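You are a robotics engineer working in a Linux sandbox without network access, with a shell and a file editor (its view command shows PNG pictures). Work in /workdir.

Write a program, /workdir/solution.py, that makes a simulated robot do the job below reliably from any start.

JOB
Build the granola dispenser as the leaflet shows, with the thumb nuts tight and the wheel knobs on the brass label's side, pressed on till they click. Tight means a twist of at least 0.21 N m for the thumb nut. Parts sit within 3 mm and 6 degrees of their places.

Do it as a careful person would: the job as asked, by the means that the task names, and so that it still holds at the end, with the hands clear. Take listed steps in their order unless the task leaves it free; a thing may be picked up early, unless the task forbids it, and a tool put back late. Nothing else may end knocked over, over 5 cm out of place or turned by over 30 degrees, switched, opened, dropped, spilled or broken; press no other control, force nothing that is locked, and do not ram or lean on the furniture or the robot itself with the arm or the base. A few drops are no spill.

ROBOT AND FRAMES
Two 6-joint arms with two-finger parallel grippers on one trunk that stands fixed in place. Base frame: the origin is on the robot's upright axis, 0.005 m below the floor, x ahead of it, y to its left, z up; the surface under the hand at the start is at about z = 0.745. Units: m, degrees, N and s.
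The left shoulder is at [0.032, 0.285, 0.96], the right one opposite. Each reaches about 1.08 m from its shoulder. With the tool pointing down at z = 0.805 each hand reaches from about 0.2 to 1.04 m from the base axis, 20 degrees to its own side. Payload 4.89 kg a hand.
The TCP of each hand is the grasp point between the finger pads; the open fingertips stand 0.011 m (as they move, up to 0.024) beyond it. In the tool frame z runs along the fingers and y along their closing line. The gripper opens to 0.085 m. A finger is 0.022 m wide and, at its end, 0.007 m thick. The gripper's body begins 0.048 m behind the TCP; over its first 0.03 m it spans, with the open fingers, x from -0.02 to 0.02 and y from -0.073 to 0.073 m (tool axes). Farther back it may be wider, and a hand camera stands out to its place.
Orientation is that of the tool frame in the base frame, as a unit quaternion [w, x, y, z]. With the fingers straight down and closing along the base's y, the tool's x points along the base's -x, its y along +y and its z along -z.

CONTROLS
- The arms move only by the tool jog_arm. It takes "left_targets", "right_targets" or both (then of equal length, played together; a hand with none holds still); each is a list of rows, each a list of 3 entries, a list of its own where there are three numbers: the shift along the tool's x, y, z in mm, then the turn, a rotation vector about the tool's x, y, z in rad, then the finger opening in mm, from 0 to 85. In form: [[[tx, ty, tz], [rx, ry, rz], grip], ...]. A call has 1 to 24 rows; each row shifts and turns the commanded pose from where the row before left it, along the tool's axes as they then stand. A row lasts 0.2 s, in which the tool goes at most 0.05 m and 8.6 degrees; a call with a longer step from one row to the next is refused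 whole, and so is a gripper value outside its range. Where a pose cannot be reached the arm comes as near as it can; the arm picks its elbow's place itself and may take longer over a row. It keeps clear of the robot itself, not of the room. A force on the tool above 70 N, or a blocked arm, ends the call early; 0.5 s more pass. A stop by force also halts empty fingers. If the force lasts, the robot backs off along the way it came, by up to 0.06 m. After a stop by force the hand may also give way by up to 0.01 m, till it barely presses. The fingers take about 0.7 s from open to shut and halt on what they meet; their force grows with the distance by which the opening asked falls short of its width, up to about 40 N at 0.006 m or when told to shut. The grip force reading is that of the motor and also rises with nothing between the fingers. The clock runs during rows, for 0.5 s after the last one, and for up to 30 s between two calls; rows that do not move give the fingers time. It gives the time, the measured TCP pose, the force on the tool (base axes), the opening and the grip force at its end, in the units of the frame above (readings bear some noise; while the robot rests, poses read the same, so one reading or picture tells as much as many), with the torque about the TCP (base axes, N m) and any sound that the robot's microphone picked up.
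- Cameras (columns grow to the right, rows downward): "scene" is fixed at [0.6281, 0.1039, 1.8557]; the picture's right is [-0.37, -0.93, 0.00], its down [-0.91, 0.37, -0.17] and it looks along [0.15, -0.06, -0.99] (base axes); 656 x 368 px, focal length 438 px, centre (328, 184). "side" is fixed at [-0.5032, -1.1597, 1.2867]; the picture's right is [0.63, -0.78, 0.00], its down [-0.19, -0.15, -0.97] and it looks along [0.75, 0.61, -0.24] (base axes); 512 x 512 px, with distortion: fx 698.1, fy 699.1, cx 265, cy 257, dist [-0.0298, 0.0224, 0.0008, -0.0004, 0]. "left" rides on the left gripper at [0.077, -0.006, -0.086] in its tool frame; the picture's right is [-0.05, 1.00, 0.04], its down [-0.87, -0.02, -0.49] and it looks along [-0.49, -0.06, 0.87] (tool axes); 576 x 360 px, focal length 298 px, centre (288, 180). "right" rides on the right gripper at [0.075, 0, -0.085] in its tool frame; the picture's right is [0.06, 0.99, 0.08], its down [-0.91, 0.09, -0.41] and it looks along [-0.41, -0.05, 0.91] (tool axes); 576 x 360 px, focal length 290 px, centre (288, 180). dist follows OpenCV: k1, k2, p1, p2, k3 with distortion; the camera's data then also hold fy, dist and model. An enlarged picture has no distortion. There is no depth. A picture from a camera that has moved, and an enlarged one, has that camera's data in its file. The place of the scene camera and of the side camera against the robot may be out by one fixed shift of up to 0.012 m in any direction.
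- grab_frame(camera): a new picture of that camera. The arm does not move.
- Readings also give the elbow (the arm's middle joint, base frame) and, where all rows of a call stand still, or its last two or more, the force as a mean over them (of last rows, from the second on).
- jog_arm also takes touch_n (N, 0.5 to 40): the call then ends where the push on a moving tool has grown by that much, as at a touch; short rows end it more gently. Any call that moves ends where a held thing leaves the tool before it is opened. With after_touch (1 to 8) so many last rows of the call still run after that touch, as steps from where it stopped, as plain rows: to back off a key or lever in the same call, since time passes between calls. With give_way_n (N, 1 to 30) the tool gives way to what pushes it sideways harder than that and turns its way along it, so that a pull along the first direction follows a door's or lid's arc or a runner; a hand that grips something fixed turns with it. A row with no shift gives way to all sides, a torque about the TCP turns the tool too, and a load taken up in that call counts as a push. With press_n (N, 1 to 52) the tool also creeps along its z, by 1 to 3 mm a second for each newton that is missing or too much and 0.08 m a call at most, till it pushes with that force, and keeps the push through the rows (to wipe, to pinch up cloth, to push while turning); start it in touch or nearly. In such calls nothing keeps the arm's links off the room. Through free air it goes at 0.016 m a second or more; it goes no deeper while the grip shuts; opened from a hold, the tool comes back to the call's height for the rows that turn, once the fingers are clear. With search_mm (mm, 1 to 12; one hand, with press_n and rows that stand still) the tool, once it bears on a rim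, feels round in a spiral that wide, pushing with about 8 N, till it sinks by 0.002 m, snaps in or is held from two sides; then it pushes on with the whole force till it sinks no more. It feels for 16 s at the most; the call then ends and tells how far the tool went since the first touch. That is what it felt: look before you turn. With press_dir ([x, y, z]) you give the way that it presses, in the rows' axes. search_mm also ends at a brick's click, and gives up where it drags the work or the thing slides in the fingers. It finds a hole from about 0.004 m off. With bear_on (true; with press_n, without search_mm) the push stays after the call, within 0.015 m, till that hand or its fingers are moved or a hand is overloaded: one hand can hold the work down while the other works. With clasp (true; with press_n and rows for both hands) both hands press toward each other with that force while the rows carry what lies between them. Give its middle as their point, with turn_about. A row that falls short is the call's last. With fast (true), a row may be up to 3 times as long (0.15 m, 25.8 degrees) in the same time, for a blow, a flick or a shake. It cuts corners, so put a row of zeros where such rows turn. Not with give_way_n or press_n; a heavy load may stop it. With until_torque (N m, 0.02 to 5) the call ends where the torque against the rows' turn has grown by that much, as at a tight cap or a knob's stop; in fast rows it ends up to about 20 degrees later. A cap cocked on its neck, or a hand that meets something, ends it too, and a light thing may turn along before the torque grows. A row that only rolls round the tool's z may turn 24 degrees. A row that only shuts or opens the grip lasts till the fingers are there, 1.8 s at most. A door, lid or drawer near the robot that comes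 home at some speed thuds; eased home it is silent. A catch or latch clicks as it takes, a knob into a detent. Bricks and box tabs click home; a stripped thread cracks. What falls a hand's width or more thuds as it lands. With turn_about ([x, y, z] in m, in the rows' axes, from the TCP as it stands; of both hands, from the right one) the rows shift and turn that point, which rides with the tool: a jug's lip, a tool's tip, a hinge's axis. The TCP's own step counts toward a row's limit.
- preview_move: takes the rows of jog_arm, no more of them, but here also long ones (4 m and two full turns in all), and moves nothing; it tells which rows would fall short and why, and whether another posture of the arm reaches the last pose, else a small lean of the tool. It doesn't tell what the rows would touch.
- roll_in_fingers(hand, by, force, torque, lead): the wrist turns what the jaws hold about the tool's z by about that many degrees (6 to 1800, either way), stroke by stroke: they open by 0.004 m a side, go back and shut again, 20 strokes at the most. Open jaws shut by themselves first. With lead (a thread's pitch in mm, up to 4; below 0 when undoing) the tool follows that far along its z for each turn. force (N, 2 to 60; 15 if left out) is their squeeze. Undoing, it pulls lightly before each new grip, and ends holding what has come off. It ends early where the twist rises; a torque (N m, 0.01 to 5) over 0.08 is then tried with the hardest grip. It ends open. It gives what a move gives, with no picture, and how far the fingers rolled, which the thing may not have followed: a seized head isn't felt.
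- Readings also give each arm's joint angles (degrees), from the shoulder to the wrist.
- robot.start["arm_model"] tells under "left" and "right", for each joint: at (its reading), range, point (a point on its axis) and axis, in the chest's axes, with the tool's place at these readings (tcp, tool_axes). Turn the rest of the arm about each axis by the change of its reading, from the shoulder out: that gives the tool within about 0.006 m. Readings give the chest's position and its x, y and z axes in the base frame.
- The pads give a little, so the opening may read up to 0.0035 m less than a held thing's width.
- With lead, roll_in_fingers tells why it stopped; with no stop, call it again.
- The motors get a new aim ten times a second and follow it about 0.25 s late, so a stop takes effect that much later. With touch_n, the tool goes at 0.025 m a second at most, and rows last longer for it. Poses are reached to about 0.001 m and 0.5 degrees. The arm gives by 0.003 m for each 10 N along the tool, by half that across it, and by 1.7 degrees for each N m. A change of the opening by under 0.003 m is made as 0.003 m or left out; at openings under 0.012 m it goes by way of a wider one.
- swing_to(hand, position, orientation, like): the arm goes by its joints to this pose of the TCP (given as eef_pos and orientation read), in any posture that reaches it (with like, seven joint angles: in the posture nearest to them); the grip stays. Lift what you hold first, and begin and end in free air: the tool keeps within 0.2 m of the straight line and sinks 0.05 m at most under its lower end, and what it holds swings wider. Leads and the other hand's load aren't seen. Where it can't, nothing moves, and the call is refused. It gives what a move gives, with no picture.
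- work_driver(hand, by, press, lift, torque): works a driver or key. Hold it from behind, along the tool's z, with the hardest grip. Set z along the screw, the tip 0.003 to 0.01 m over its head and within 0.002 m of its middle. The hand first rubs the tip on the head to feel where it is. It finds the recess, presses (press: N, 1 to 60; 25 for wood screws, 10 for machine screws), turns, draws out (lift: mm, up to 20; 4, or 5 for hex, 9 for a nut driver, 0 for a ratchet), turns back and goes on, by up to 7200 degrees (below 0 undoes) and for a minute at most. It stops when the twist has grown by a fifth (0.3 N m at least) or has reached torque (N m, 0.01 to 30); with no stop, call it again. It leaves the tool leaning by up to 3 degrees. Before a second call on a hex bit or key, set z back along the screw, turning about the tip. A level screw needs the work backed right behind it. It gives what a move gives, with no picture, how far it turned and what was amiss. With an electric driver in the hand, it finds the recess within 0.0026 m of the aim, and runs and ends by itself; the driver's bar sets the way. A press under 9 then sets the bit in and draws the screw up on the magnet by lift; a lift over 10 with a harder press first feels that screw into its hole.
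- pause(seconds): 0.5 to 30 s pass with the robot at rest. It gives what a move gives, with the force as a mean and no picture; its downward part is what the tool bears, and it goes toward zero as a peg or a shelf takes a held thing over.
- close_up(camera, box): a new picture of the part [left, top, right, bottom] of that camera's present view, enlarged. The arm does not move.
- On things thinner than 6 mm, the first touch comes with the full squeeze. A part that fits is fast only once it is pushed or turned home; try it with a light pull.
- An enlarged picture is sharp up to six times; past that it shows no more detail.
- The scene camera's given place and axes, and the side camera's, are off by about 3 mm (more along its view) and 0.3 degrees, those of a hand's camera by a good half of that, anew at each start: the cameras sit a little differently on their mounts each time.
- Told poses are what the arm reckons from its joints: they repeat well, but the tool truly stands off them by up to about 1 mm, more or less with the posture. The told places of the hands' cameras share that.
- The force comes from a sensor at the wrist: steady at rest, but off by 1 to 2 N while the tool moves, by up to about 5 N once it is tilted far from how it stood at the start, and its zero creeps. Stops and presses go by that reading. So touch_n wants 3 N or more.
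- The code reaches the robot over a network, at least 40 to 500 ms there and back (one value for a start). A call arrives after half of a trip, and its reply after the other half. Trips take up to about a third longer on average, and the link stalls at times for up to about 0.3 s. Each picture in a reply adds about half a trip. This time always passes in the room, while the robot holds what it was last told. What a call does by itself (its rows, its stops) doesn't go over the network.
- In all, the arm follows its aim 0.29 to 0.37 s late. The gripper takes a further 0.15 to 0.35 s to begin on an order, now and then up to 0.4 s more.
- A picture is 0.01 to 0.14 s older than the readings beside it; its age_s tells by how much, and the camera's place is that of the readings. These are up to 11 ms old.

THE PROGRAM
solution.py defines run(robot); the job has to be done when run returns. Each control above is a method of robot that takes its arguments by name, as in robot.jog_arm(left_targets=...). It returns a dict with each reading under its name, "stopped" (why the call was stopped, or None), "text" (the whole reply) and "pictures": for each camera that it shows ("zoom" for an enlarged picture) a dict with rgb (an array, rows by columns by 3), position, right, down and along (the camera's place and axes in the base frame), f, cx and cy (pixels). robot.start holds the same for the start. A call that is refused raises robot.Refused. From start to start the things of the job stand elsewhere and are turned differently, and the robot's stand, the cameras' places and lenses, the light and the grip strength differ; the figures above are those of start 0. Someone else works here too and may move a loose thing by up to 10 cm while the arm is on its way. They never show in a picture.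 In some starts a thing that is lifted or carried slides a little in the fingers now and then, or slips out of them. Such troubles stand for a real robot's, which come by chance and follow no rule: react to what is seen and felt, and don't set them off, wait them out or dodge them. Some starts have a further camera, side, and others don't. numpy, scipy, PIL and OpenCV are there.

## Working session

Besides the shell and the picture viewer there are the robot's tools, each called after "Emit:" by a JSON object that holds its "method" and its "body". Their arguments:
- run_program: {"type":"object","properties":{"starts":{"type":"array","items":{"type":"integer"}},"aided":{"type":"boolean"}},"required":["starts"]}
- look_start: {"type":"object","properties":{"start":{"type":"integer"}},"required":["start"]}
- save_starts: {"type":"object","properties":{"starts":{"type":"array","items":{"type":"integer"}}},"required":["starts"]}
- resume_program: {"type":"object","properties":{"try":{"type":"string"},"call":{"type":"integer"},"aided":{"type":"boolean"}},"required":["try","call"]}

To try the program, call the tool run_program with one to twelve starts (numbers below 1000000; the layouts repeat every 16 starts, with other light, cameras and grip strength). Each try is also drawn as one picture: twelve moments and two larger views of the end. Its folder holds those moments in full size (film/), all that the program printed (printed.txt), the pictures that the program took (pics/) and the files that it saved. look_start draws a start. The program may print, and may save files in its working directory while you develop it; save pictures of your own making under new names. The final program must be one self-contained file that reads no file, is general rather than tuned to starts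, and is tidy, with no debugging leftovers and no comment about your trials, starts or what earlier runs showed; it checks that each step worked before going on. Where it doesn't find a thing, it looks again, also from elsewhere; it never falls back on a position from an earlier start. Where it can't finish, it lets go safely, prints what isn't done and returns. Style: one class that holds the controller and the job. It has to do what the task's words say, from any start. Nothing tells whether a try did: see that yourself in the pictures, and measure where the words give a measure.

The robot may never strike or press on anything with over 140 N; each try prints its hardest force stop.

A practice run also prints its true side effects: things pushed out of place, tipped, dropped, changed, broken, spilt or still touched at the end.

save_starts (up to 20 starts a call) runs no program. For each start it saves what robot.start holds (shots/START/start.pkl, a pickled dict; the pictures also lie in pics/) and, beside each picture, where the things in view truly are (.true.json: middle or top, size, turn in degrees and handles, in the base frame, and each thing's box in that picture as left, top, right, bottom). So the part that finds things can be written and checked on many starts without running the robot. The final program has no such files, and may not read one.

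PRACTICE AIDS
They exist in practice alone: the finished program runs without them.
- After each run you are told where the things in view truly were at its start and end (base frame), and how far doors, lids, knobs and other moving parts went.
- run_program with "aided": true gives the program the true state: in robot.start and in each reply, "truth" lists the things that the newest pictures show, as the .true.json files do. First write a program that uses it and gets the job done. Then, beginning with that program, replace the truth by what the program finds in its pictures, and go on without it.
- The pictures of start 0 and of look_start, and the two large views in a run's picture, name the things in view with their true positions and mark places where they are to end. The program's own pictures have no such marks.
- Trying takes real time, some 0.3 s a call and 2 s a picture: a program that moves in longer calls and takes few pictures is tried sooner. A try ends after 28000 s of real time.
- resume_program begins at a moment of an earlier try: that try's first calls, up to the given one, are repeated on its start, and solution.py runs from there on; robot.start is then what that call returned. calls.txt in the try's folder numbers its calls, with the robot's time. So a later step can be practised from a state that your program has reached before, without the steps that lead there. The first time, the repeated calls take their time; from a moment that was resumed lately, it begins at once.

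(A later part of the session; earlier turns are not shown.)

```bash
cd /workdir && cat src/40_job.py
```

```text
    # ------------------------------------------------------------------------------- handling

    def part(self, kind, side=0):
        """The part of that kind that sits on one side (-1 or 1) of the dispenser, or None."""
        return next((thing for thing in self.things if thing.kind == kind and thing.side in (0, side)), None)

    def loose(self, kind):
        return [thing for thing in self.things if thing.kind == kind and thing.side is None]

    def follow(self, move):
        """Notes that the dispenser has moved, with all that is on it."""
        for thing in self.things:
            if thing.side is not None:
                thing.pose = move @ thing.pose

    def height(self, kind, mounted):
        return self.table + self.scale * MM * (SEATS[kind][1] if mounted and kind in SEATS else RESTING[kind])

    def seat(self, kind, side):
        """The pose that a part is to end in, from the present pose of the part that bears it."""
        bearer = self.part(SEATS[kind][0], side)
        pose = bearer.pose @ shift(z=self.height(kind, True) - self.height(bearer.kind, True))
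        if pose[:3, 1] @ self.part("base").pose[:3, 1] < 0:
            pose = pose @ turn("z", 180)
        if kind == "knob":
            return pose @ AXLE @ self.at(z=31)
        return pose @ self.at({"dish": BAY, "chute": BAY, "nut": POST}.get(kind, 0) * side)

    def screens(self, thing):
        """What may hide a thing from a camera: the things near it and those in the hands."""
        near = [(one.kind, one.pose) for one in self.standing(thing) if gap(one.pose, thing.pose)[0] < 0.3]
        near += [(one.kind, self.tool(hand) @ one.in_hand) for hand, one in self.held.items()
                 if one is not None and one is not thing]
        return [((BODIES if kind == "hopper" else DRAWINGS)[kind], self.sized(pose)) for kind, pose in near]

    def look_at(self, hand, thing, reach, swing):
        """Corrects a thing's pose by the hand's camera. Tells whether it is there."""
        view = self.snap(hand, self.around(thing.kind, thing.pose, reach + 0.004))
        below = self.height(thing.kind, thing.side is not None) - thing.pose[2, 3]
        expected = shift(z=below * (abs(below) < 3 * MM and thing.pose[2, 2] > 0.999)) @ thing.pose
        pose, share = best_of(self.locate(view, thing.kind, expected @ turn("z", flip), reach, swing, self.screens(thing))
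                              for flip in FLIPS.get(thing.kind, [0]))
        note('look', thing.kind, 'moved', pp(inv(thing.pose) @ pose))
        if share > SEEN:
            thing.pose = pose
        return share > SEEN

    def confirm(self, hand, thing, reach, swing):
        """Corrects a thing's pose, or gives it up as lost. A part that bears others tells where the dispenser is."""
        before = thing.pose
        if not self.look_at(hand, thing, reach, swing):
            thing.lost = True
            self.part("base").lost = thing.side is not None
            raise RuntimeError(f"the {thing.kind} isn't where it was")
        if gap(thing.pose, before)[1] > 90:
            raise RuntimeError(f"the {thing.kind} lies the other way round")
        if thing.side is not None and thing.kind in [seat[0] for seat in SEATS.values()]:
            seen = thing.pose
            self.follow(self.level(seen, 0) @ inv(self.level(before, 0)))
            thing.pose = seen

    def look_in_hand(self, hand):
        """Measures how the held part sits in the fingers: it may have slid outward."""
        thing = self.held[hand]
        view = self.snap(hand, self.around(thing.kind, self.tool(hand) @ thing.in_hand, 0.012))
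        pose = view.tool @ thing.in_hand
        frame = view.tool @ shift(*carry(thing.in_hand, thing.hold.middle))
        slides = self.grid(frame[:3, [0, 2]].T, 0.013, MM)
        rough = self.search([view], thing.kind, [pose], slides[slides @ frame[:3, 2] > -1.5 * MM])
        spread = (3, 0.4, 3, 0.7, 0.7, 0.7)
        kept = self.refine([view], thing.kind, pose, spread, frame=frame, reaches=(1.0, 0.8, 0.5))
        slid = self.refine([view], thing.kind, rough, spread, frame=frame)
        pose, share = slid if slid[1] > kept[1] + 0.1 else kept
        note('in hand change', pp(inv(frame) @ pose @ inv(thing.in_hand) @ inv(view.tool) @ frame))
        if share < SEEN:
            raise RuntimeError(f"the {thing.kind} doesn't sit well in the fingers")
        thing.in_hand = inv(view.tool) @ pose

    def back_off(self, hand):
        self.slide(hand, self.aim[hand] @ shift(z=-APPROACH), 0.012, still=1)

    def pick(self, thing, grasp):
        """Shuts the fingers on a thing."""
        hand, hold = grasp.hand, grasp.hold
        thing.pose = thing.pose @ grasp.twist
        self.park(self.other(hand))
        self.opening[hand] = min(hold.width + SLACK, 0.085)
        self.travel(hand, thing.pose @ hold.pose @ shift(z=-APPROACH))
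        self.confirm(hand, thing, 0.012, 8)
        goal = thing.pose @ hold.pose
        self.slide(hand, goal @ shift(z=-0.045))
        if not self.slide(hand, goal, 0.005, still=1, touch_n=5)["stopped"] and self.look_at(hand, thing, 0.004, 3):
            if gap(self.tool(hand), thing.pose @ hold.pose)[0] > 1.5 * MM:
                self.slide(hand, thing.pose @ hold.pose, 0.003, touch_n=5)
            self.set_fingers(hand, 0)
            note('width', self.width(hand), hold.width)
            if -3.5 * MM < self.width(hand) - hold.width < 2.5 * MM and self.width(hand) > 0.7 * MM:
                thing.in_hand, thing.hold, self.held[hand] = inv(hold.pose), hold, thing
                return
            self.set_fingers(hand, hold.width + SLACK)
        thing.lost = True
        self.slide(hand, goal @ shift(z=-APPROACH), 0.012)
        raise RuntimeError(f"the fingers missed the {thing.kind}")

    def vantage(self, hand, near, thing):
        """A pose close to a given one from which the hand's camera sees much of a thing, past what the hand holds."""
        lens, load = self.lenses[hand], self.held[hand]
        mounted = [(BODIES[one.kind], self.sized(one.pose)) for one in self.standing(thing) if one.side is not None]
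        best, best_merit = near, -1.0
        for way, bearing, up in [(0, 0, 0)] + list(itertools.product((0.04, 0.08, 0.12), range(0, 360, 45), (0, 0.04))):
            pose = shift(*turn("z", heading(near[:3, 1]) + bearing)[:2, 0] * way, up) @ near
            screens = mounted + [(finger_screen(self.width(hand)), pose)]
            if load is not None:
                screens.append((BODIES[load.kind], pose @ self.sized(load.in_hand)))
            view = SimpleNamespace(pose=pose @ self.mount[hand], f=lens["f"], centre=np.array([lens["cx"], lens["cy"]]),
                                   size=np.array(lens["rgb"].shape[1::-1]), screens=screens)
            merit = len(self.outline(view, thing.kind, self.sized(thing.pose))[0]) * (1 - 2.5 * (way + up))
            if merit > best_merit and self.free(hand, pose, 0.012):
                best, best_merit = pose, merit
        return best

    def bring(self, grasp, side):
        """Brings the held part to the mouth of its seat. Gives the seat."""
        hand, thing = grasp.hand, self.held[grasp.hand]
        bearer, depth = self.part(SEATS[thing.kind][0], side), SEATS[thing.kind][2] * self.scale * MM

        def before_seat(way):
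            return self.seat(thing.kind, side) @ shift(z=depth + way) @ grasp.twist @ inv(thing.in_hand)

        self.travel(hand, self.vantage(hand, before_seat(0.025), bearer))
        self.confirm(hand, bearer, 0.008, 3)
        self.look_in_hand(hand)
        self.travel(hand, before_seat(0.025))
        self.settle(hand, before_seat(0.004), carry(self.sized(thing.in_hand), self.corners[thing.kind]), 0.7 * MM)
        return self.seat(thing.kind, side)

    def short(self, hand, seat):
        """How far the held part still is from being home."""
        return (inv(seat) @ self.tool(hand) @ self.held[hand].in_hand)[2, 3]

    def advance(self, hand, seat, way, **options):
        return self.slide(hand, shift(*-way * seat[:3, 2]) @ self.aim[hand], 0.0025 if way > 0 else 0.006, **options)

    def hook(self, hand, seat):
        """Starts a close fit by one corner: dips that corner, draws it snug, and levels the part about it."""
        kind = self.held[hand].kind
        length, width, outward = MOUTHS[kind]
        corner = seat @ self.at(length / 2, width / 2, SEATS[kind][2])
        rest = inv(corner @ shift(z=0.004)) @ self.aim[hand]
        stops = [corner @ nudge([aside * outward * MM, aside * outward * MM, height * MM, -dip / width, dip / length, 0]) @ rest
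                 for aside, height, dip in ((1.6, 3, 4.5), (1.6, -2.8, 4.5), (-1.6, -2.8, 4.5), (-1.6, -3.5, 0), (0, -4, 0))]
        self.slide(hand, stops[0], still=1)
        self.jog(hand, [pose for a, b in zip(stops, stops[1:]) for pose in self.line(a, b, 0.002, 2) + [b]], touch_n=8)

    def insert(self, hand, seat):
        """Eases the held part into its seat, feeling round for the opening if it sticks. Tells whether it is home."""
        home = min(0.4 * SEATS[self.held[hand].kind][2], 2.5) * MM
        way = (-self.tool(hand)[:3, :3].T @ seat[:3, 2]).tolist()
        note('at mouth', pp(inv(seat) @ self.tool(hand) @ self.held[hand].in_hand))
        if self.held[hand].kind in MOUTHS:
            self.hook(hand, seat)
            note('after hook', pp(inv(seat) @ self.tool(hand) @ self.held[hand].in_hand))
        self.advance(hand, seat, self.short(hand, seat) + 0.005, touch_n=6)
        note('after descent', pp(inv(seat) @ self.tool(hand) @ self.held[hand].in_hand))
        if self.short(hand, seat) > home:
            self.jog(hand, [], still=5 + int(self.short(hand, seat) / 0.003), press_n=7, press_dir=way)
            note('after press', pp(inv(seat) @ self.tool(hand) @ self.held[hand].in_hand))
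        if self.short(hand, seat) > home:
            self.jog(hand, [], still=3, press_n=8, press_dir=way, search_mm=3)
            note('after search', pp(inv(seat) @ self.tool(hand) @ self.held[hand].in_hand))
        return -4 * MM < self.short(hand, seat) < home

    def thread(self, hand, seat, entered):
        """Feels for the pin that the held part goes over, with light touches. Tells whether it has gone over it."""
        before = self.aim[hand]
        for aside, bearing in [(0, 0)] + [(1.3, bearing) for bearing in (90, 270, 30, 210, 150, 330)]:
            self.settle(hand, shift(*(seat @ turn("z", bearing))[:3, 0] * aside * MM) @ before)
            touched = self.advance(hand, seat, self.short(hand, seat) + 0.006, touch_n=4)["stopped"]
            note('thread', aside, bearing, pp(inv(seat) @ self.tool(hand) @ self.held[hand].in_hand))
            if self.short(hand, seat) < entered:
                return bool(touched)
            self.advance(hand, seat, -0.004)
        return False

    def slip_on(self, hand, seat):
        """Pushes the held knob over its axle as far as it goes lightly."""
        done = self.thread(hand, seat, 3.5 * MM)
        self.advance(hand, seat, -0.001)
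        return done

    def screw_on(self, hand, seat):
        """Starts the held nut on its stud and turns it till it is tight. Tells whether it is; one that jams is taken off."""
        if not self.thread(hand, seat, 10.5 * MM):
            return False
        rolled = 0
        while rolled < RUN_DOWN[1]:
            reply = self.roll(hand, 1800, lead=PITCH, torque=TORQUE)
            rolled += abs(reply["fingers rolled"])
            note('rolled', self.short(hand, seat), int(rolled))
            if "torque asked" in reply["text"] and rolled > RUN_DOWN[0]:
                return True
            if reply["stopped"]:
                break
        for _ in range(4):
            if self.roll(hand, -1800, lead=-PITCH, torque=2 * TORQUE)["stopped"]:
                break
        self.set_fingers(hand, 0)
        return False

    def roll(self, hand, degrees, **options):
        reply = self.call("roll_in_fingers", hand=hand, by=degrees, **options)
        self.aim[hand], self.opening[hand] = self.tool(hand), self.width(hand)
        return reply

    def release(self, hand, pose):
        """Leaves the held part at the pose that it rests in."""
        thing, self.held[hand] = self.held[hand], None
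        thing.pose = pose
        self.set_fingers(hand, thing.hold.width + SLACK)
        self.back_off(hand)

    def set_down(self, hand, pose):
        """Sets the held part on the table."""
        self.travel(hand, shift(z=0.025) @ pose @ inv(self.held[hand].in_hand))
        self.advance(hand, np.eye(4), 0.04, touch_n=4)
        self.release(hand, pose)

    def put_in(self, grasp, side):
        """Puts the held part into its seat, and sees that it stays there."""
        hand, thing = grasp.hand, self.held[grasp.hand]
        for _ in range(2):
            seat = self.bring(grasp, side)
            if {"nut": self.screw_on, "knob": self.slip_on}.get(thing.kind, self.insert)(hand, seat):
                break
            self.advance(hand, seat, self.short(hand, seat) - SEATS[thing.kind][2] * MM - 0.025)
        else:
            raise RuntimeError(f"the {thing.kind} doesn't go in")
        thing.side = side
        self.release(hand, seat @ grasp.twist)
        if thing.kind != "knob":  # a knob is proved by its click
            self.confirm(hand, thing, 0.006, 3)
        note('result', pp(inv(seat) @ thing.pose))

    # -------------------------------------------------------------------------------- the job
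    # Each step tells whether it is finished; it is begun anew till it is.

    def move_over(self, plan):
        turned_over = angle_between(plan.thing.pose[:3, 2], UP) > 32
        self.pick(plan.thing, plan.take)
        self.set_down(plan.take.hand, plan.leave.pose @ plan.leave.twist)
        plan.thing.lost = turned_over

    def fetch_from_behind(self, kind):
        """Fetches forward the parts that those of a kind would bar the way to, once they are in their places."""
        coming = [SimpleNamespace(kind=kind, pose=self.seat(kind, side)) for side in (-1, 1)]
        fixed = [thing for thing in self.things if thing.side is not None or thing.kind == "leaflet"]
        for thing in self.standing(*fixed) * 2:
            others = self.standing(thing)
            if not self.reachable(thing, others + coming) and (self.reachable(thing, others) or not self.reachable(thing, fixed + coming)):
                for plan in self.cheapest(self.detours(thing), 1) or self.cheapest(self.clearings([thing]), 1):
                    note('plan cost', round(plan.cost, 2), plan.take.hand, 'tilt', plan.take.hold.tilt, 'w', 0, plan.thing.kind, 'direct', False)
                    self.move_over(plan)
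        return True

    def add(self, kind, side):
        """Adds a part to the dispenser, or first makes a move on the table that helps toward that."""
        if self.part(kind, side) is None:
            seat = self.seat(kind, side)
            plan = self.plan(self.loose(kind), seat)
            if plan.leave.pose is seat:
                self.pick(plan.thing, plan.take)
                self.put_in(plan.leave, side)
            else:
                self.move_over(plan)
        return self.part(kind, side) is not None

    def draw_near(self):
        """Slides the dispenser by its bridge plate to where both nuts and both knobs can be reached."""
        base, bridge = self.part("base"), self.part("bridge")
        if self.strain(base.pose) > 0.015:
            take, move = self.plan_draw()
            hand, goal = take.hand, move @ bridge.pose @ take.twist @ take.hold.pose
            note('draw', pp(inv(base.pose) @ move @ base.pose), self.strain(base.pose), self.strain(move @ base.pose), take.hold.tilt)
            self.pick(bridge, take)
            before, self.held[hand] = self.tool(hand), None
            self.jog(hand, self.line(self.aim[hand], shift(z=before[2, 3] - goal[2, 3]) @ goal, 0.005, 2), still=1, touch_n=25)
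            self.follow(self.level(self.tool(hand) @ inv(before) @ base.pose, base.pose[2, 3]) @ inv(base.pose))
            self.set_fingers(hand, take.hold.width + SLACK)
            self.back_off(hand)
            self.confirm(hand, base, 0.008, 3)
        return True

    @staticmethod
    def level(pose, height):
        """A pose set upright, at a height."""
        return shift(*pose[:2, 3], height) @ turn("z", heading(pose[:3, 1]) - 90)

    def squeeze(self, side):
        """Presses a knob on between the fingers of one hand: one on its face, the other on the axle's far end."""
        knob = self.part("knob", side)
        things = self.standing(knob, self.part("wheel", side))

        def astride(stance, aside=0.0, back=0.0):
            return self.seat("wheel", side) @ self.at(y=aside - 13.5) @ stance @ shift(z=-0.006 - back)

        stances = [turn("y", tilt) @ DOWN @ turn("z", flip) for tilt in TILTS for flip in (0, 180)]
        hand, stance = min(itertools.product(HANDS, stances),
                           key=lambda one: self.parked(one[0]) + self.effort(one[0], astride(one[1]), 0.085, things))
        self.park(self.other(hand))
        self.opening[hand] = 0.085
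        self.travel(hand, astride(stance, -4, APPROACH))
        self.confirm(hand, self.part("chute", side), 0.008, 3)
        self.settle(hand, astride(stance, -4, 0.045))
        # The open fingers barely span both, so they pass the knob's rim first and then feel their way past the axle.
        blocked = self.slide(hand, astride(stance, -4, 0.012), 0.004, touch_n=4)["stopped"]
        for aside in () if blocked else (0, 1, -1, 2):
            self.slide(hand, astride(stance, aside, 0.012), 0.002)
            self.settle(hand, astride(stance, aside, 0.012))
            if not self.slide(hand, astride(stance, aside), 0.003, touch_n=4)["stopped"]:
                self.opening[hand] = 0.055
                self.jog(hand, [], still=5)
                note('squeeze', self.width(hand), 0.081 * self.scale, self.snaps, aside)
                if self.width(hand) < 0.075 * self.scale:
                    knob.side, knob.lost = None, True
                self.set_fingers(hand, 0.085)
                break
        self.slide(hand, self.aim[hand] @ shift(z=-0.012), 0.004)
        self.slide(hand, astride(stance, -2, 0.016), 0.002)
        self.back_off(hand)

    def fit_knob(self, kind, side):
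        """Adds a knob and squeezes it till it clicks."""
        if self.part(kind, side) is None:
            self.snaps = 0
        if self.add(kind, side) and not self.snaps:
            self.squeeze(side)
        return self.snaps > 0 and self.part(kind, side) is not None

    def empty_hands(self):
        """Puts what a hand still holds back where it was taken, or else at a free place."""
        for hand, thing in self.held.items():
            if thing is not None:
                poses = [thing.pose] + self.spots(thing, next(self.rests(thing.kind)), 360)
                self.set_down(hand, next((pose for pose in poses if self.effort(
                    hand, pose @ inv(thing.in_hand), thing.hold.width + SLACK, self.standing()) < np.inf), thing.pose))
                thing.lost = True

    def attempt(self, step, *arguments):
        """Does a step. After a mishap it empties the hands, looks for what is lost and begins anew, unless the same keeps happening."""
        troubles = []
        for _ in range(14):
            try:
                self.empty_hands()
                self.find_lost()
                if step(*arguments):
                    return True
            except (RuntimeError, self.robot.Refused) as trouble:
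                troubles.append(str(trouble))
                if troubles.count(str(trouble)) > 3:
                    break
                print(f"Trying again: {trouble}.")
        return False

    def clear_off(self):
        """Lets go of everything and takes both arms away from the work."""
        for step in (self.empty_hands, lambda: self.park("left"), lambda: self.park("right")):
            try:
                step()
            except (RuntimeError, self.robot.Refused) as trouble:
                print(f"Not clear of the work: {trouble}.")

    def steps(self):
        """The leaflet's steps in their order, each with its name, method and arguments. The farther side comes first."""
        far = 1 if self.part("base").pose[0, 0] > 0 else -1

        def pair(kind, method=self.add):
            return [(f"first {kind}", method, kind, far), (f"second {kind}", method, kind, -far)]

        return [*pair("dish"), ("bridge", self.add, "bridge", 0), ("drawing the base near", self.draw_near), *pair("nut"),
                ("making ready for the chutes", self.fetch_from_behind, "chute"), *pair("chute"),
                *pair("wheel"), *pair("knob", self.fit_knob),
                ("making ready for the hoppers", self.fetch_from_behind, "hopper"), *pair("hopper"), *pair("lid")]

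    def build(self):
        left = [("the whole job, as the parts or the label weren't found",)]
        if self.attempt(self.survey) and self.attempt(self.read_label):
            left = self.steps()
            while left and self.attempt(*left[0][1:]):
                del left[0]
        self.clear_off()
        print("Not done: " + ", ".join(step[0] for step in left) + "." if left else "The dispenser is built.")
```

```bash
cd /workdir && cat src/03_arm.py src/05_shapes.py src/10_motion.py
```

```text
# --------------------------------------------------------------------------------------- arm
# Joint angles are in degrees, from the shoulder to the wrist, without the reading that is always 0.

SHOULDER = {hand: np.array([0.06, 0.42 * SIDE[hand], 0.96]) for hand in HANDS}
UPPER_ARM, FOREARM, WRIST_ASIDE, WRIST_AHEAD, HAND_LENGTH = 0.425, 0.392, 0.134, 0.1, 0.242
JOINT_RANGE = np.array([(-120, 120), (-45, 108), (12, 155), (-60, 268), (25, 155), (-170, 170)])
DOWN = turn("y", 180)
REST = {hand: shift(0.27, 0.74 * SIDE[hand], 1.08) @ turn("z", 60 * SIDE[hand]) @ DOWN for hand in HANDS}
PAD = np.array([(x, 0, -z) for x in range(-11, 12) for z in range(38)]) * MM  # a pad's face, from its tip
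APPROACH = 0.08  # the hand comes in along its axis from this far
EASY_REACH = 0.87  # from the shoulder, with the fingers straight down
SLACK = 0.014  # the fingers open this much wider than a part


def arm_frames(hand, joints):
    """Frames at the elbow, at the forearm's end, at the wrist's middle and at the TCP."""
    side = SIDE[hand]
    elbow = shift(*SHOULDER[hand]) @ turn("z", -side * joints[0]) @ turn("y", joints[1]) @ shift(z=UPPER_ARM)
    fore = elbow @ turn("y", joints[2]) @ shift(z=FOREARM) @ turn("y", -joints[3])
    wrist = fore @ shift(WRIST_AHEAD, -side * WRIST_ASIDE) @ turn("x", side * (joints[4] - 90))
    return elbow, fore, wrist, wrist @ turn("z", side * joints[5]) @ shift(z=-HAND_LENGTH) @ DOWN


def in_range(joints):
    return ((joints > JOINT_RANGE[:, 0]) & (joints < JOINT_RANGE[:, 1])).all()


def arm_joints(hand, pose):
    """The joint angles for a tool pose with the elbow up, or None if it is out of reach."""
    side, along = SIDE[hand], pose[:3, 2]
    wrist = pose[:3, 3] - HAND_LENGTH * along - SHOULDER[hand]
    if np.hypot(*wrist[:2]) < 0.25:
        return None
    bearing = np.arctan2(wrist[1], wrist[0]) + side * np.arcsin(WRIST_ASIDE / np.hypot(*wrist[:2]))
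    out, across = np.array([np.cos(bearing), np.sin(bearing), 0]), np.array([-np.sin(bearing), np.cos(bearing), 0])
    pitch = np.arctan2(along @ out, -along[2])
    ahead = np.cos(pitch) * out + np.sin(pitch) * UP
    reach, height = wrist @ out - WRIST_AHEAD * np.cos(pitch), wrist[2] - WRIST_AHEAD * np.sin(pitch)
    bend = (reach ** 2 + height ** 2 - UPPER_ARM ** 2 - FOREARM ** 2) / (2 * UPPER_ARM * FOREARM)
    if abs(bend) > 1:
        return None
    elbow = np.arccos(bend)
    lift = np.arctan2(reach, height) - np.arctan2(FOREARM * np.sin(elbow), UPPER_ARM + FOREARM * bend)
    roll = np.arctan2(-pose[:3, 1] @ ahead, -pose[:3, 0] @ ahead)
    joints = np.degrees([-side * bearing, lift, elbow, lift + elbow + pitch,
                         np.pi / 2 + side * np.arcsin(np.clip(along @ across, -1, 1)), side * roll])
    return joints if in_range(joints) else None


def fingertip(opening):
    """How far the fingertips stand beyond the TCP: they swing forward as they shut."""
    return np.sqrt(0.057 ** 2 - (opening / 2 - 0.006) ** 2) - 0.0328


def finger_balls(opening):
    """Balls (x, y, z, radius in the tool frame) that fill the fingers."""
    tip = fingertip(opening)
    # Each row: distance from the tip, from the pad's face and from the finger's middle plane; radius.
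    rows = np.array([(3, 3.5, 8, 3.8), (3, 3.5, 2.5, 3.8), (12, 6.5, 5, 7), (21, 6.5, 5, 7), (31, 6.5, 5, 7),
                     (45, 10, 6, 11), (50, 24, 6, 11), (66, 20, 6, 16)]) * MM
    return np.array([(a * x, b * (opening / 2 + y), tip - back, radius)
                     for back, y, x, radius in rows for a in (-1, 1) for b in (-1, 1)])


def finger_screen(opening):
    """The fingers as solids in the tool frame, somewhat enlarged, for what they hide from the hand's camera."""
    tip, face = fingertip(opening) / MM, opening / 2 / MM
    return [box(42, 150, -100, -46)] + [solid for side in (-1, 1) for solid in (
        box(25, 17, tip - 40, tip + 1.5, y=side * (face + 7)), box(32, 40, tip - 62, tip - 36, y=side * (face + 15)))]


# Gripper body, camera and wrist, with some room to spare.
HAND_BALLS = MM * np.array([(0, y, -68, 21) for y in (-54, -28, 28, 54)] + [(0, y, -60, 13) for y in (-12, 12)]
                           + [(0, 0, -z, 47) for z in (118, 150, 185)] + [(0, 0, -225, 56), (0, 0, -262, 56)]
                           + [(81, 0, -98, 29), (56, 0, -114, 18), (-43, 0, -99, 28)])


def arm_balls(hand, joints, opening):
    """Balls in the base frame that fill an arm, the fingers first."""
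    elbow, fore, wrist, tool = arm_frames(hand, joints)
    balls = np.concatenate([finger_balls(opening), HAND_BALLS])
    balls[:, :3] = carry(tool, balls[:, :3])
    aside = -SIDE[hand] * WRIST_ASIDE * fore[:3, 1]
    links = [fore[:3, 3] + part * aside for part in (0, 0.5, 1)] + [fore[:3, 3] + aside + 0.05 * fore[:3, 0]]
    links += list(np.linspace(fore[:3, 3], elbow[:3, 3], 7)[1:])
    return np.concatenate([balls, np.c_[links, np.full(len(links), 0.058)]])


def walls(length, width, bottom, top, thick):
    return ([box(thick, width, bottom, top, x=side * (length - thick) / 2) for side in (-1, 1)]
            + [box(length, thick, bottom, top, y=side * (width - thick) / 2) for side in (-1, 1)])


# ------------------------------------------------------------------------------------- parts
# Drawn at their largest size, each from the middle of its foot; the wheel from its middle.
# The brass label is on the base's -y side, and the wheel's long axle end points along -y.

BAY, POST = 51, 126
AXLE, EASEL = turn("x", 90), turn("y", 31)
DRAWINGS = {
    "base": [box(292.5, 138.3, 2, 14.8), box(280, 80, 10, 16, seen=False)]
    + [solid for x in (-BAY, BAY) for solid in (box(90.8, 65, 16, 19.5, x), box(85.6, 59.6, 16, 19.5, x, cut=True))]
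    + [solid for x in (-POST, POST) for solid in (rod(23.6, 16, 83.4, x=x), rod(7.8, 83.4, 106, x=x))],
    "bridge": [box(284, 58, 0, 10)] + [box(35, 31, 0, 10, x, cut=True) for x in (-BAY, BAY)]
    + [rod(9.5, 0, 10, x=x, cut=True) for x in (-POST, POST)],
    "dish": [box(84, 58, 0, 16), box(79, 53, 3, 16, cut=True)],
    "nut": [rod(16, 0, 5), rod(30, 5, 15), rod(8.5, 0, 15, cut=True)],
    "chute": [box(34, 30, 2, 22), box(54, 44, 22, 76), box(48, 38, 25, 76, cut=True), box(28, 24, 0, 25, cut=True),
              box(9.2, 44, 43.4, 76, cut=True)],
    "wheel": [rod(8, -25.2, 42.8, frame=AXLE), rod(16, -17, 17, frame=AXLE)]
    + [box(41.7, 3, -17, 17, frame=AXLE @ turn("z", angle)) for angle in (0, 60, 120)],
    "knob": [rod(20, 0, 12), rod(34, 12, 24), rod(8.5, 0, 16, cut=True)],
    "hopper": [box(61, 51, 0, 14.3), box(55, 45, 0, 12, cut=True, seen=False), box(48, 38, 12, 14.3, cut=True),
               box(94, 58, 117.7, 118), box(88, 52, 117.7, 118, cut=True)],
    "lid": [box(87, 51, 0.5, 6.5), box(95.8, 59.6, 6.5, 9.6), box(39.4, 12, 9.6, 27)],
    # The leaflet's lowest part, with its picture of the dispenser from above.
    "leaflet": [box(1, 420, 0, 100, 0.5, frame=EASEL), box(9, 440, 90, 110, cut=True, seen=False, frame=EASEL),
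                box(0.6, 136, 11, 75, y=-124, frame=EASEL), box(1.2, 90, 30, 57, y=-124, frame=EASEL)],
    "pads": [box(22, 6.65, -26.2, 11.3, y=side * 46) for side in (-1, 1)]
    + [box(16, 7, -25, 5, y=side * 52.8, seen=False) for side in (-1, 1)]
    + [box(5, 110, 8.5, 12, x=side * 11, cut=True, seen=False) for side in (-1, 1)],
}
# What the fingers and the arm have to keep off.
BODIES = dict(DRAWINGS, dish=[box(84, 58, 0, 3)] + walls(84, 58, 0, 16, 2.5),
              wheel=[rod(8, -26, 43, frame=AXLE), rod(42, -17, 17, frame=AXLE)],
              leaflet=[box(120, 450, 0, 310, 55, frame=turn("y", 27)), box(180, 450, 0, 30, 95)],
              hopper=[box(62, 52, 0, 30), box(94, 58, 30, 60)] + walls(94, 58, 60, 118, 3))
# Height of a drawing's origin when the part rests on the table.
RESTING = dict.fromkeys(DRAWINGS, 0.0) | {"wheel": 18.9}
# How else a part may lie after a fall: turns about its own axes.
TOPPLED = {"nut": (("x", 36), ("x", 90), ("x", 180)), "knob": (("x", 60), ("x", 90), ("x", 180)),
           "dish": (("x", 180), ("y", 90)), "lid": (("x", 180),), "chute": (("x", 90), ("y", 90)), "hopper": (("x", 90), ("y", 90))}


def grip(width, middle, depth, cost=0.0, spin=0, pitch=0):
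    """A way to hold a part: width between the pads, middle of the contact, and how far the fingertips go past that.

    The closing line is turned by spin from the part's y, and the hand by pitch from above. From a cost of
    MAKESHIFT on, a grip only serves to move the part on the table.
    """
    return SimpleNamespace(width=width, middle=middle, depth=depth, cost=cost, spin=spin, pitch=pitch)


MAKESHIFT = 6
GRIPS = {
    "dish": [grip(58, (0, 0, 12), 7), grip(2.5, (40.7, 0, 12), 7, 6, spin=90), grip(58, (0, 0, 8), 6, 6, pitch=180)],
    "bridge": [grip(58, (0, 0, 8), 6), grip(58, (25, 0, 8), 6, 6), grip(58, (50, 0, 8), 6, 9)],
    "nut": [grip(30, (0, 0, 10), 6), grip(30, (0, 0, 8), 5.5, 6, pitch=180)]
    + [grip(30, (0, 0, 10), 12.5, 6, pitch=pitch) for pitch in (-90, 90)],
    "chute": [grip(54, (0, 0, 65), 13, spin=90), grip(44, (0, 0, 65), 13, 0.3),
              grip(54, (0, 0, 45), 12, 6, spin=90, pitch=90), grip(44, (0, 0, 45), 12, 6, pitch=90)],
    "wheel": [grip(69, (0, -8.8, 0), 12), grip(8, (0, -40, 0), 10, 6, spin=90)],
    "knob": [grip(34, (0, 0, 18), 14), grip(34, (0, 0, 16), 6.5, 6, pitch=180)]
    + [grip(34, (0, 0, 18), 12.5, 6, pitch=pitch) for pitch in (-90, 90)],
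    "hopper": [grip(58, (0, 0, 105), 15), grip(58, (28, 0, 103), 17, 1), grip(3, (45.5, 0, 108), 12, 6, spin=90)],
    "lid": [grip(12, (0, 0, 21), 8), grip(40, (0, 0, 21), 8, 1, spin=90), grip(59.6, (0, 0, 8), 9, 6, pitch=180)],
}
# Where a part shows its colour (a rectangle's half sides and height), and the ranges of its warmth
# (red over blue), greenness (green over red) and brightness. The plainest to tell come first.
COLOURS = {
    "bridge": ((100, 22, 10), (-0.06, 0.12), (-0.07, 0.06), (90, 256)),
    "base": ((100, 55, 14), (0.02, 0.5), (-0.27, -0.01), (25, 170)),
    "lid": ((35, 22, 9.6), (-0.4, -0.02), (0.06, 0.45), (40, 220)),
    "knob": ((7, 7, 24), (-0.1, 0.22), (-0.1, 0.06), (0, 110)),
    "wheel": ((8, 10, 8), (0.22, 0.8), (-0.5, -0.13), (50, 200)),
    "nut": ((7, 7, 15), (0.08, 0.7), (-0.22, 0.02), (40, 240)),
    "hopper": ((27, 22, 13), (-0.3, 0.13), (-0.02, 0.35), (45, 190)),
    "chute": ((25, 20, 72), (-0.05, 0.15), (-0.09, 0.05), (100, 256)),
    "dish": ((20, 10, 3), (-0.06, 0.14), (-0.07, 0.05), (40, 256)),
}
AREA, AREA_SIZE, CELL = shift(0.46, -0.9), (0.76, 1.8), 2 * MM  # where parts are looked for, and how finely
OVERVIEWS = ((0.78, 0.25, 15), (0.75, 0.55, 15), (0.62, 0.2, 0), (0.95, 0.15, 25), (0.95, 0.5, 25))  # x, y and lean
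SPOTTED = 0.25  # the least merit of a part that is found anew
PROVEN = 75  # the least evidence, in edge points, for a part that is looked at from several sides
ROUND = ("nut", "knob")
FLIPS = {"wheel": (0, 180)}  # turns after which a part looks nearly, but not quite, the same
SEEN = 0.36  # a part counts as seen when this share of its edges is found
TILTS = (0, *(sign * tilt for tilt in (10, 20, 30, 38, 45, 52, 60) for sign in (-1, 1)))
# Where each part belongs: on which part, how high over the table, and how deep it goes in.
SEATS = {
    "dish": ("base", 15.2, 4.3), "bridge": ("base", 83.8, 25), "nut": ("bridge", 93.8, 15), "chute": ("bridge", 71.6, 22),
    "wheel": ("chute", 119.2, 50), "knob": ("chute", 119.2, 12), "hopper": ("chute", 136, 12), "lid": ("hopper", 247.5, 6.5),
}
PITCH, TORQUE = 1.25, 0.33  # the studs' thread (mm), and the twist (N m) that the nuts are given
RUN_DOWN = (1300, 5000)  # a nut that runs down its stud properly turns by so many degrees
# Close fits on a loose part: the mouth's length and width, and 1 for a collar or -1 for a plug.
MOUTHS = {"hopper": (55, 45, 1), "lid": (87, 51, -1)}


class DispenserBuilder:
    """The controller and the job. A step that can't be done raises RuntimeError."""

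    def __init__(self, robot):
        self.robot = robot
        self.state = dict(robot.start)
        self.opening = {hand: min(self.width(hand), 0.085) for hand in HANDS}
        self.held = dict.fromkeys(HANDS)
        self.aim = {hand: self.tool(hand) for hand in HANDS}
        self.lenses = robot.start["pictures"]
        self.mount = {hand: inv(self.tool(hand)) @ self.camera_pose(self.lenses[hand]) for hand in HANDS}
        self.lens_error = {camera: np.eye(4) for camera in self.lenses}
        self.edges = {kind: creases(shape, 1.6 * MM) for kind, shape in DRAWINGS.items()}
        self.corners = {kind: creases(shape, 7 * MM)[0] for kind, shape in BODIES.items()}
        self.scale = 0.967
        self.table = 0.74
        self.things = []
        self.bounds = None
        self.backdrop = None
        self.snaps = 0

    # ------------------------------------------------------------------------------- readings

    def call(self, control, **arguments):
        reply = getattr(self.robot, control)(**arguments)
        self.state.update(reply)
        self.snaps += any(sound in line for line in reply["text"].splitlines() if "heard" in line for sound in ("snap", "click"))
        return reply

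    def tool(self, hand):
        pose = shift(*self.state[hand + "_eef_pos"])
        pose[:3, :3] = Rotation.from_quat(np.roll(self.state[hand + "_orientation"], -1)).as_matrix()
        return pose

    def joints(self, hand):
        return np.delete(self.state[hand + "_joint angles"], 2)

    def width(self, hand):
        return self.state[hand + "_gripper_width"]

    def span(self, hand):
        """How wide the fingers stand once they have done as told."""
        return self.opening[hand] if self.held[hand] is None else self.width(hand)

    def at(self, x=0.0, y=0.0, z=0.0):
        """A shift given in the drawings' measures."""
        return shift(*np.array([x, y, z]) * self.scale * MM)

    # ------------------------------------------------------------------------------ clearance

    def room_around(self, balls, things):
        """The least distance from balls to any of the things."""
        least = 0.1
        for thing in things:
            local = carry(inv(self.sized(thing.pose)), balls[:, :3])
            corners = self.corners[thing.kind]
            near = np.maximum(local - corners.max(0), corners.min(0) - local).max(1) < balls[:, 3] + 0.04
            if near.any():
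                least = min(least, (distance_to(BODIES[thing.kind], local[near]) * self.scale - balls[near, 3]).min())
        return least

    def room(self, hand, joints, opening, things, load=None, alone=False):
        """The least distance of an arm and its load from the things, the other arm and the furniture."""
        balls = arm_balls(hand, joints, opening)
        if (balls[:, 2] - balls[:, 3]).min() < self.table + 0.5 * MM:
            return -1.0
        if load is not None:
            corners = carry(arm_frames(hand, joints)[3] @ self.sized(load.in_hand), self.corners[load.kind])
            balls = np.concatenate([balls, np.c_[corners, np.zeros(len(corners))]])
        least, other = self.room_around(balls, things), self.other(hand)
        if not alone:
            fixed = arm_balls(other, self.joints(other), self.width(other))
            least = min(least, (cdist(balls[:, :3], fixed[:, :3]) - balls[:, 3:] - fixed[:, 3]).min())
        return least

    def free(self, hand, pose, margin=0.02, alone=False):
        """Whether the hand, with what it holds, can stand at a pose."""
        joints = arm_joints(hand, pose)
        return joints is not None and self.room(hand, joints, self.span(hand), self.standing(), self.held[hand], alone) > margin

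    @staticmethod
    def other(hand):
        return HANDS[1 - HANDS.index(hand)]

    def standing(self, *but):
        """The things that are in no hand."""
        left_out = list(self.held.values()) + list(but)
        return [thing for thing in self.things if not thing.lost and not any(thing is one for one in left_out)]

    # --------------------------------------------------------------------------------- moving

    def jog(self, hand, poses, still=0, **options):
        """Leads a hand through poses, one to a row, and stays for some more rows. Gives the last reply."""
        chain = [self.aim[hand]] + list(poses)
        chain += chain[-1:] * still
        steps = [inv(a) @ b for a, b in zip(chain, chain[1:])]
        rows = [[(step[:3, 3] / MM).round(4).tolist(), rotvec(step).round(7).tolist(), float(self.opening[hand] / MM)]
                for step in steps]
        for first in range(0, len(rows), 24):
            reply = self.call("jog_arm", **{hand + "_targets": rows[first:first + 24]}, **options)
            if reply["stopped"]:
                break
        self.expect(hand, chain[-1])
        load = self.held[hand]
        if load is not None and ("left the tool" in reply["text"] or self.width(hand) < load.hold.width - 5 * MM):
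            load.pose, load.lost, self.held[hand] = self.tool(hand) @ load.in_hand, True, None
            raise RuntimeError(f"the {load.kind} slipped out of the fingers")
        return reply

    def expect(self, hand, pose):
        """Reckons the commanded pose: between the pose asked for and the measured one, and never far from that."""
        miss = inv(self.tool(hand)) @ pose
        limit = np.array([0.4 * MM] * 3 + [0.003] * 3)
        six = np.r_[miss[:3, 3], rotvec(miss)] / 2
        self.aim[hand] = self.tool(hand) @ nudge(six * (np.abs(six) < 1.5 * limit))

    @staticmethod
    def line(start, goal, step, angle=6.0):
        """Poses along the straight way from start to goal."""
        length, degrees = gap(start, goal)
        count = int(max(length / step, degrees / angle)) + 1
        change = inv(start) @ goal
        six = np.r_[change[:3, 3], rotvec(change)]
        return [start @ nudge(six * i / count) for i in range(1, count + 1)]

    def slide(self, hand, goal, step=0.015, still=0, **options):
        return self.jog(hand, self.line(self.aim[hand], goal, step), still, **options)

    def settle(self, hand, goal, points=np.zeros((1, 3)), within=0.4 * MM):
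        """Brings a hand to a pose, correcting it till the points (tool frame) are close to their places."""
        self.slide(hand, goal, still=2)
        for _ in range(3):
            if np.linalg.norm(carry(self.tool(hand), points) - carry(goal, points), axis=1).max() < within:
                break
            note('miss', pp(inv(self.tool(hand)) @ goal))
            self.jog(hand, [goal], still=1)

    def set_fingers(self, hand, opening):
        opening = float(np.clip(opening, 0, 0.085))
        if abs(opening - self.opening[hand]) > 0.5 * MM:
            self.opening[hand] = opening
            self.jog(hand, [], still=2)

    def raised(self, hand, pose, lift):
        """The pose lifted, and drawn toward the shoulder as far as the arm needs for that."""
        inward = unit((SHOULDER[hand] - pose[:3, 3]) * [1, 1, 0])
        for back in np.arange(0, 0.2 if lift > 0 else 0, 0.01):
            lifted = shift(*(back * inward + lift * UP)) @ pose
            joints = arm_joints(hand, lifted)
            if joints is not None and joints[2] > 20:
                return lifted
        return pose

    def crossing(self, hand, start, goal, aside):
        """The joint angles, row by row, of a way between two poses that bends aside; none if there is no such way."""
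        first, last = arm_joints(hand, start), arm_joints(hand, goal)
        if last is None:
            return []
        first = self.joints(hand) if first is None else first
        bend = np.zeros(6)
        if aside:
            via = shift(*aside * np.cross(UP, (goal - start)[:3, 3])) @ arm_frames(hand, (first + last) / 2)[3]
            if arm_joints(hand, via) is None or self.inland(via[:3, 3]) < 0.05:
                return []
            bend = arm_joints(hand, via) - (first + last) / 2

        def way(count):
            return [first + part * (last - first) + 4 * part * (1 - part) * bend for part in np.linspace(0, 1, count)]

        frames = [arm_frames(hand, joints)[3] for joints in way(25)]
        pace = np.array([gap(a, b) for a, b in zip(frames, frames[1:])]).max(0) / (0.044, 8.0)
        return way(int(24 * pace.max()) + 2) if all(map(in_range, way(25)[1:])) else []

    def route(self, hand, goal):
        """Poses that lead up and across to above a goal: over everything when empty, and no higher than need be with a load."""
        start, load, things = self.aim[hand], self.held[hand], self.standing()
        lowest, heights, bends = finger_balls(self.span(hand))[:, :3], [0.15, 0.19, 0.24, 0.31, 0.37], [0]
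        if load is not None:
            lowest = np.concatenate([lowest, carry(self.sized(load.in_hand), self.corners[load.kind])])
            heights, bends = [0.04, 0.07, 0.11] + heights, [0, 0.12, -0.12, 0.24, -0.24, 0.36, -0.36]
        margins = {0.025: 0.0, 0.015: 0.1, 0.008: 1.0, 0.002: 2.0}  # each with the height that is worth gaining to avoid it
        for margin, height, aside in sorted(itertools.product(margins, heights, bends),
                                            key=lambda one: margins[one[0]] + one[1] + abs(one[2]) / 10):
            over_start, over_goal = (self.raised(hand, pose, self.table + height - carry(pose, lowest)[:, 2].min())
                                     for pose in (start, goal))
            across = self.crossing(hand, over_start, over_goal, aside)
            if across and all(self.room(hand, joints, self.span(hand), things, load) > margin for joints in across):
                return self.line(start, over_start, 0.025) + [arm_frames(hand, joints)[3] for joints in across[1:]]
        raise RuntimeError(f"the {hand} arm has no clear way")

    def travel(self, hand, goal):
        """Takes a hand to a pose in free air: briskly on the way across, and gently where it comes in among the things."""
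        if not self.free(hand, goal, -MM):
            raise RuntimeError(f"the {hand} arm has no room")
        close = gap(self.aim[hand], goal)[0] < 0.15 and all(self.free(hand, pose, 0.008) for pose in self.line(self.aim[hand], goal, 0.02))
        if (not close and self.jog(hand, self.route(hand, goal))["stopped"]
                or self.slide(hand, goal, 0.02, still=2, touch_n=12)["stopped"] or gap(self.tool(hand), goal)[0] > 6 * MM):
            for thing in self.standing():
                thing.lost = thing.kind in GRIPS and thing.side is None and gap(thing.pose, self.tool(hand))[0] < 0.25
            raise RuntimeError(f"the {hand} arm was held up on its way")

    def parked(self, hand):
        return gap(self.tool(hand), REST[hand])[0] < 0.02

    def park(self, hand):
        """Takes an arm back to its own side, clear of the table and of the scene camera's view."""
        if not self.parked(hand):
            self.travel(hand, REST[hand])
```

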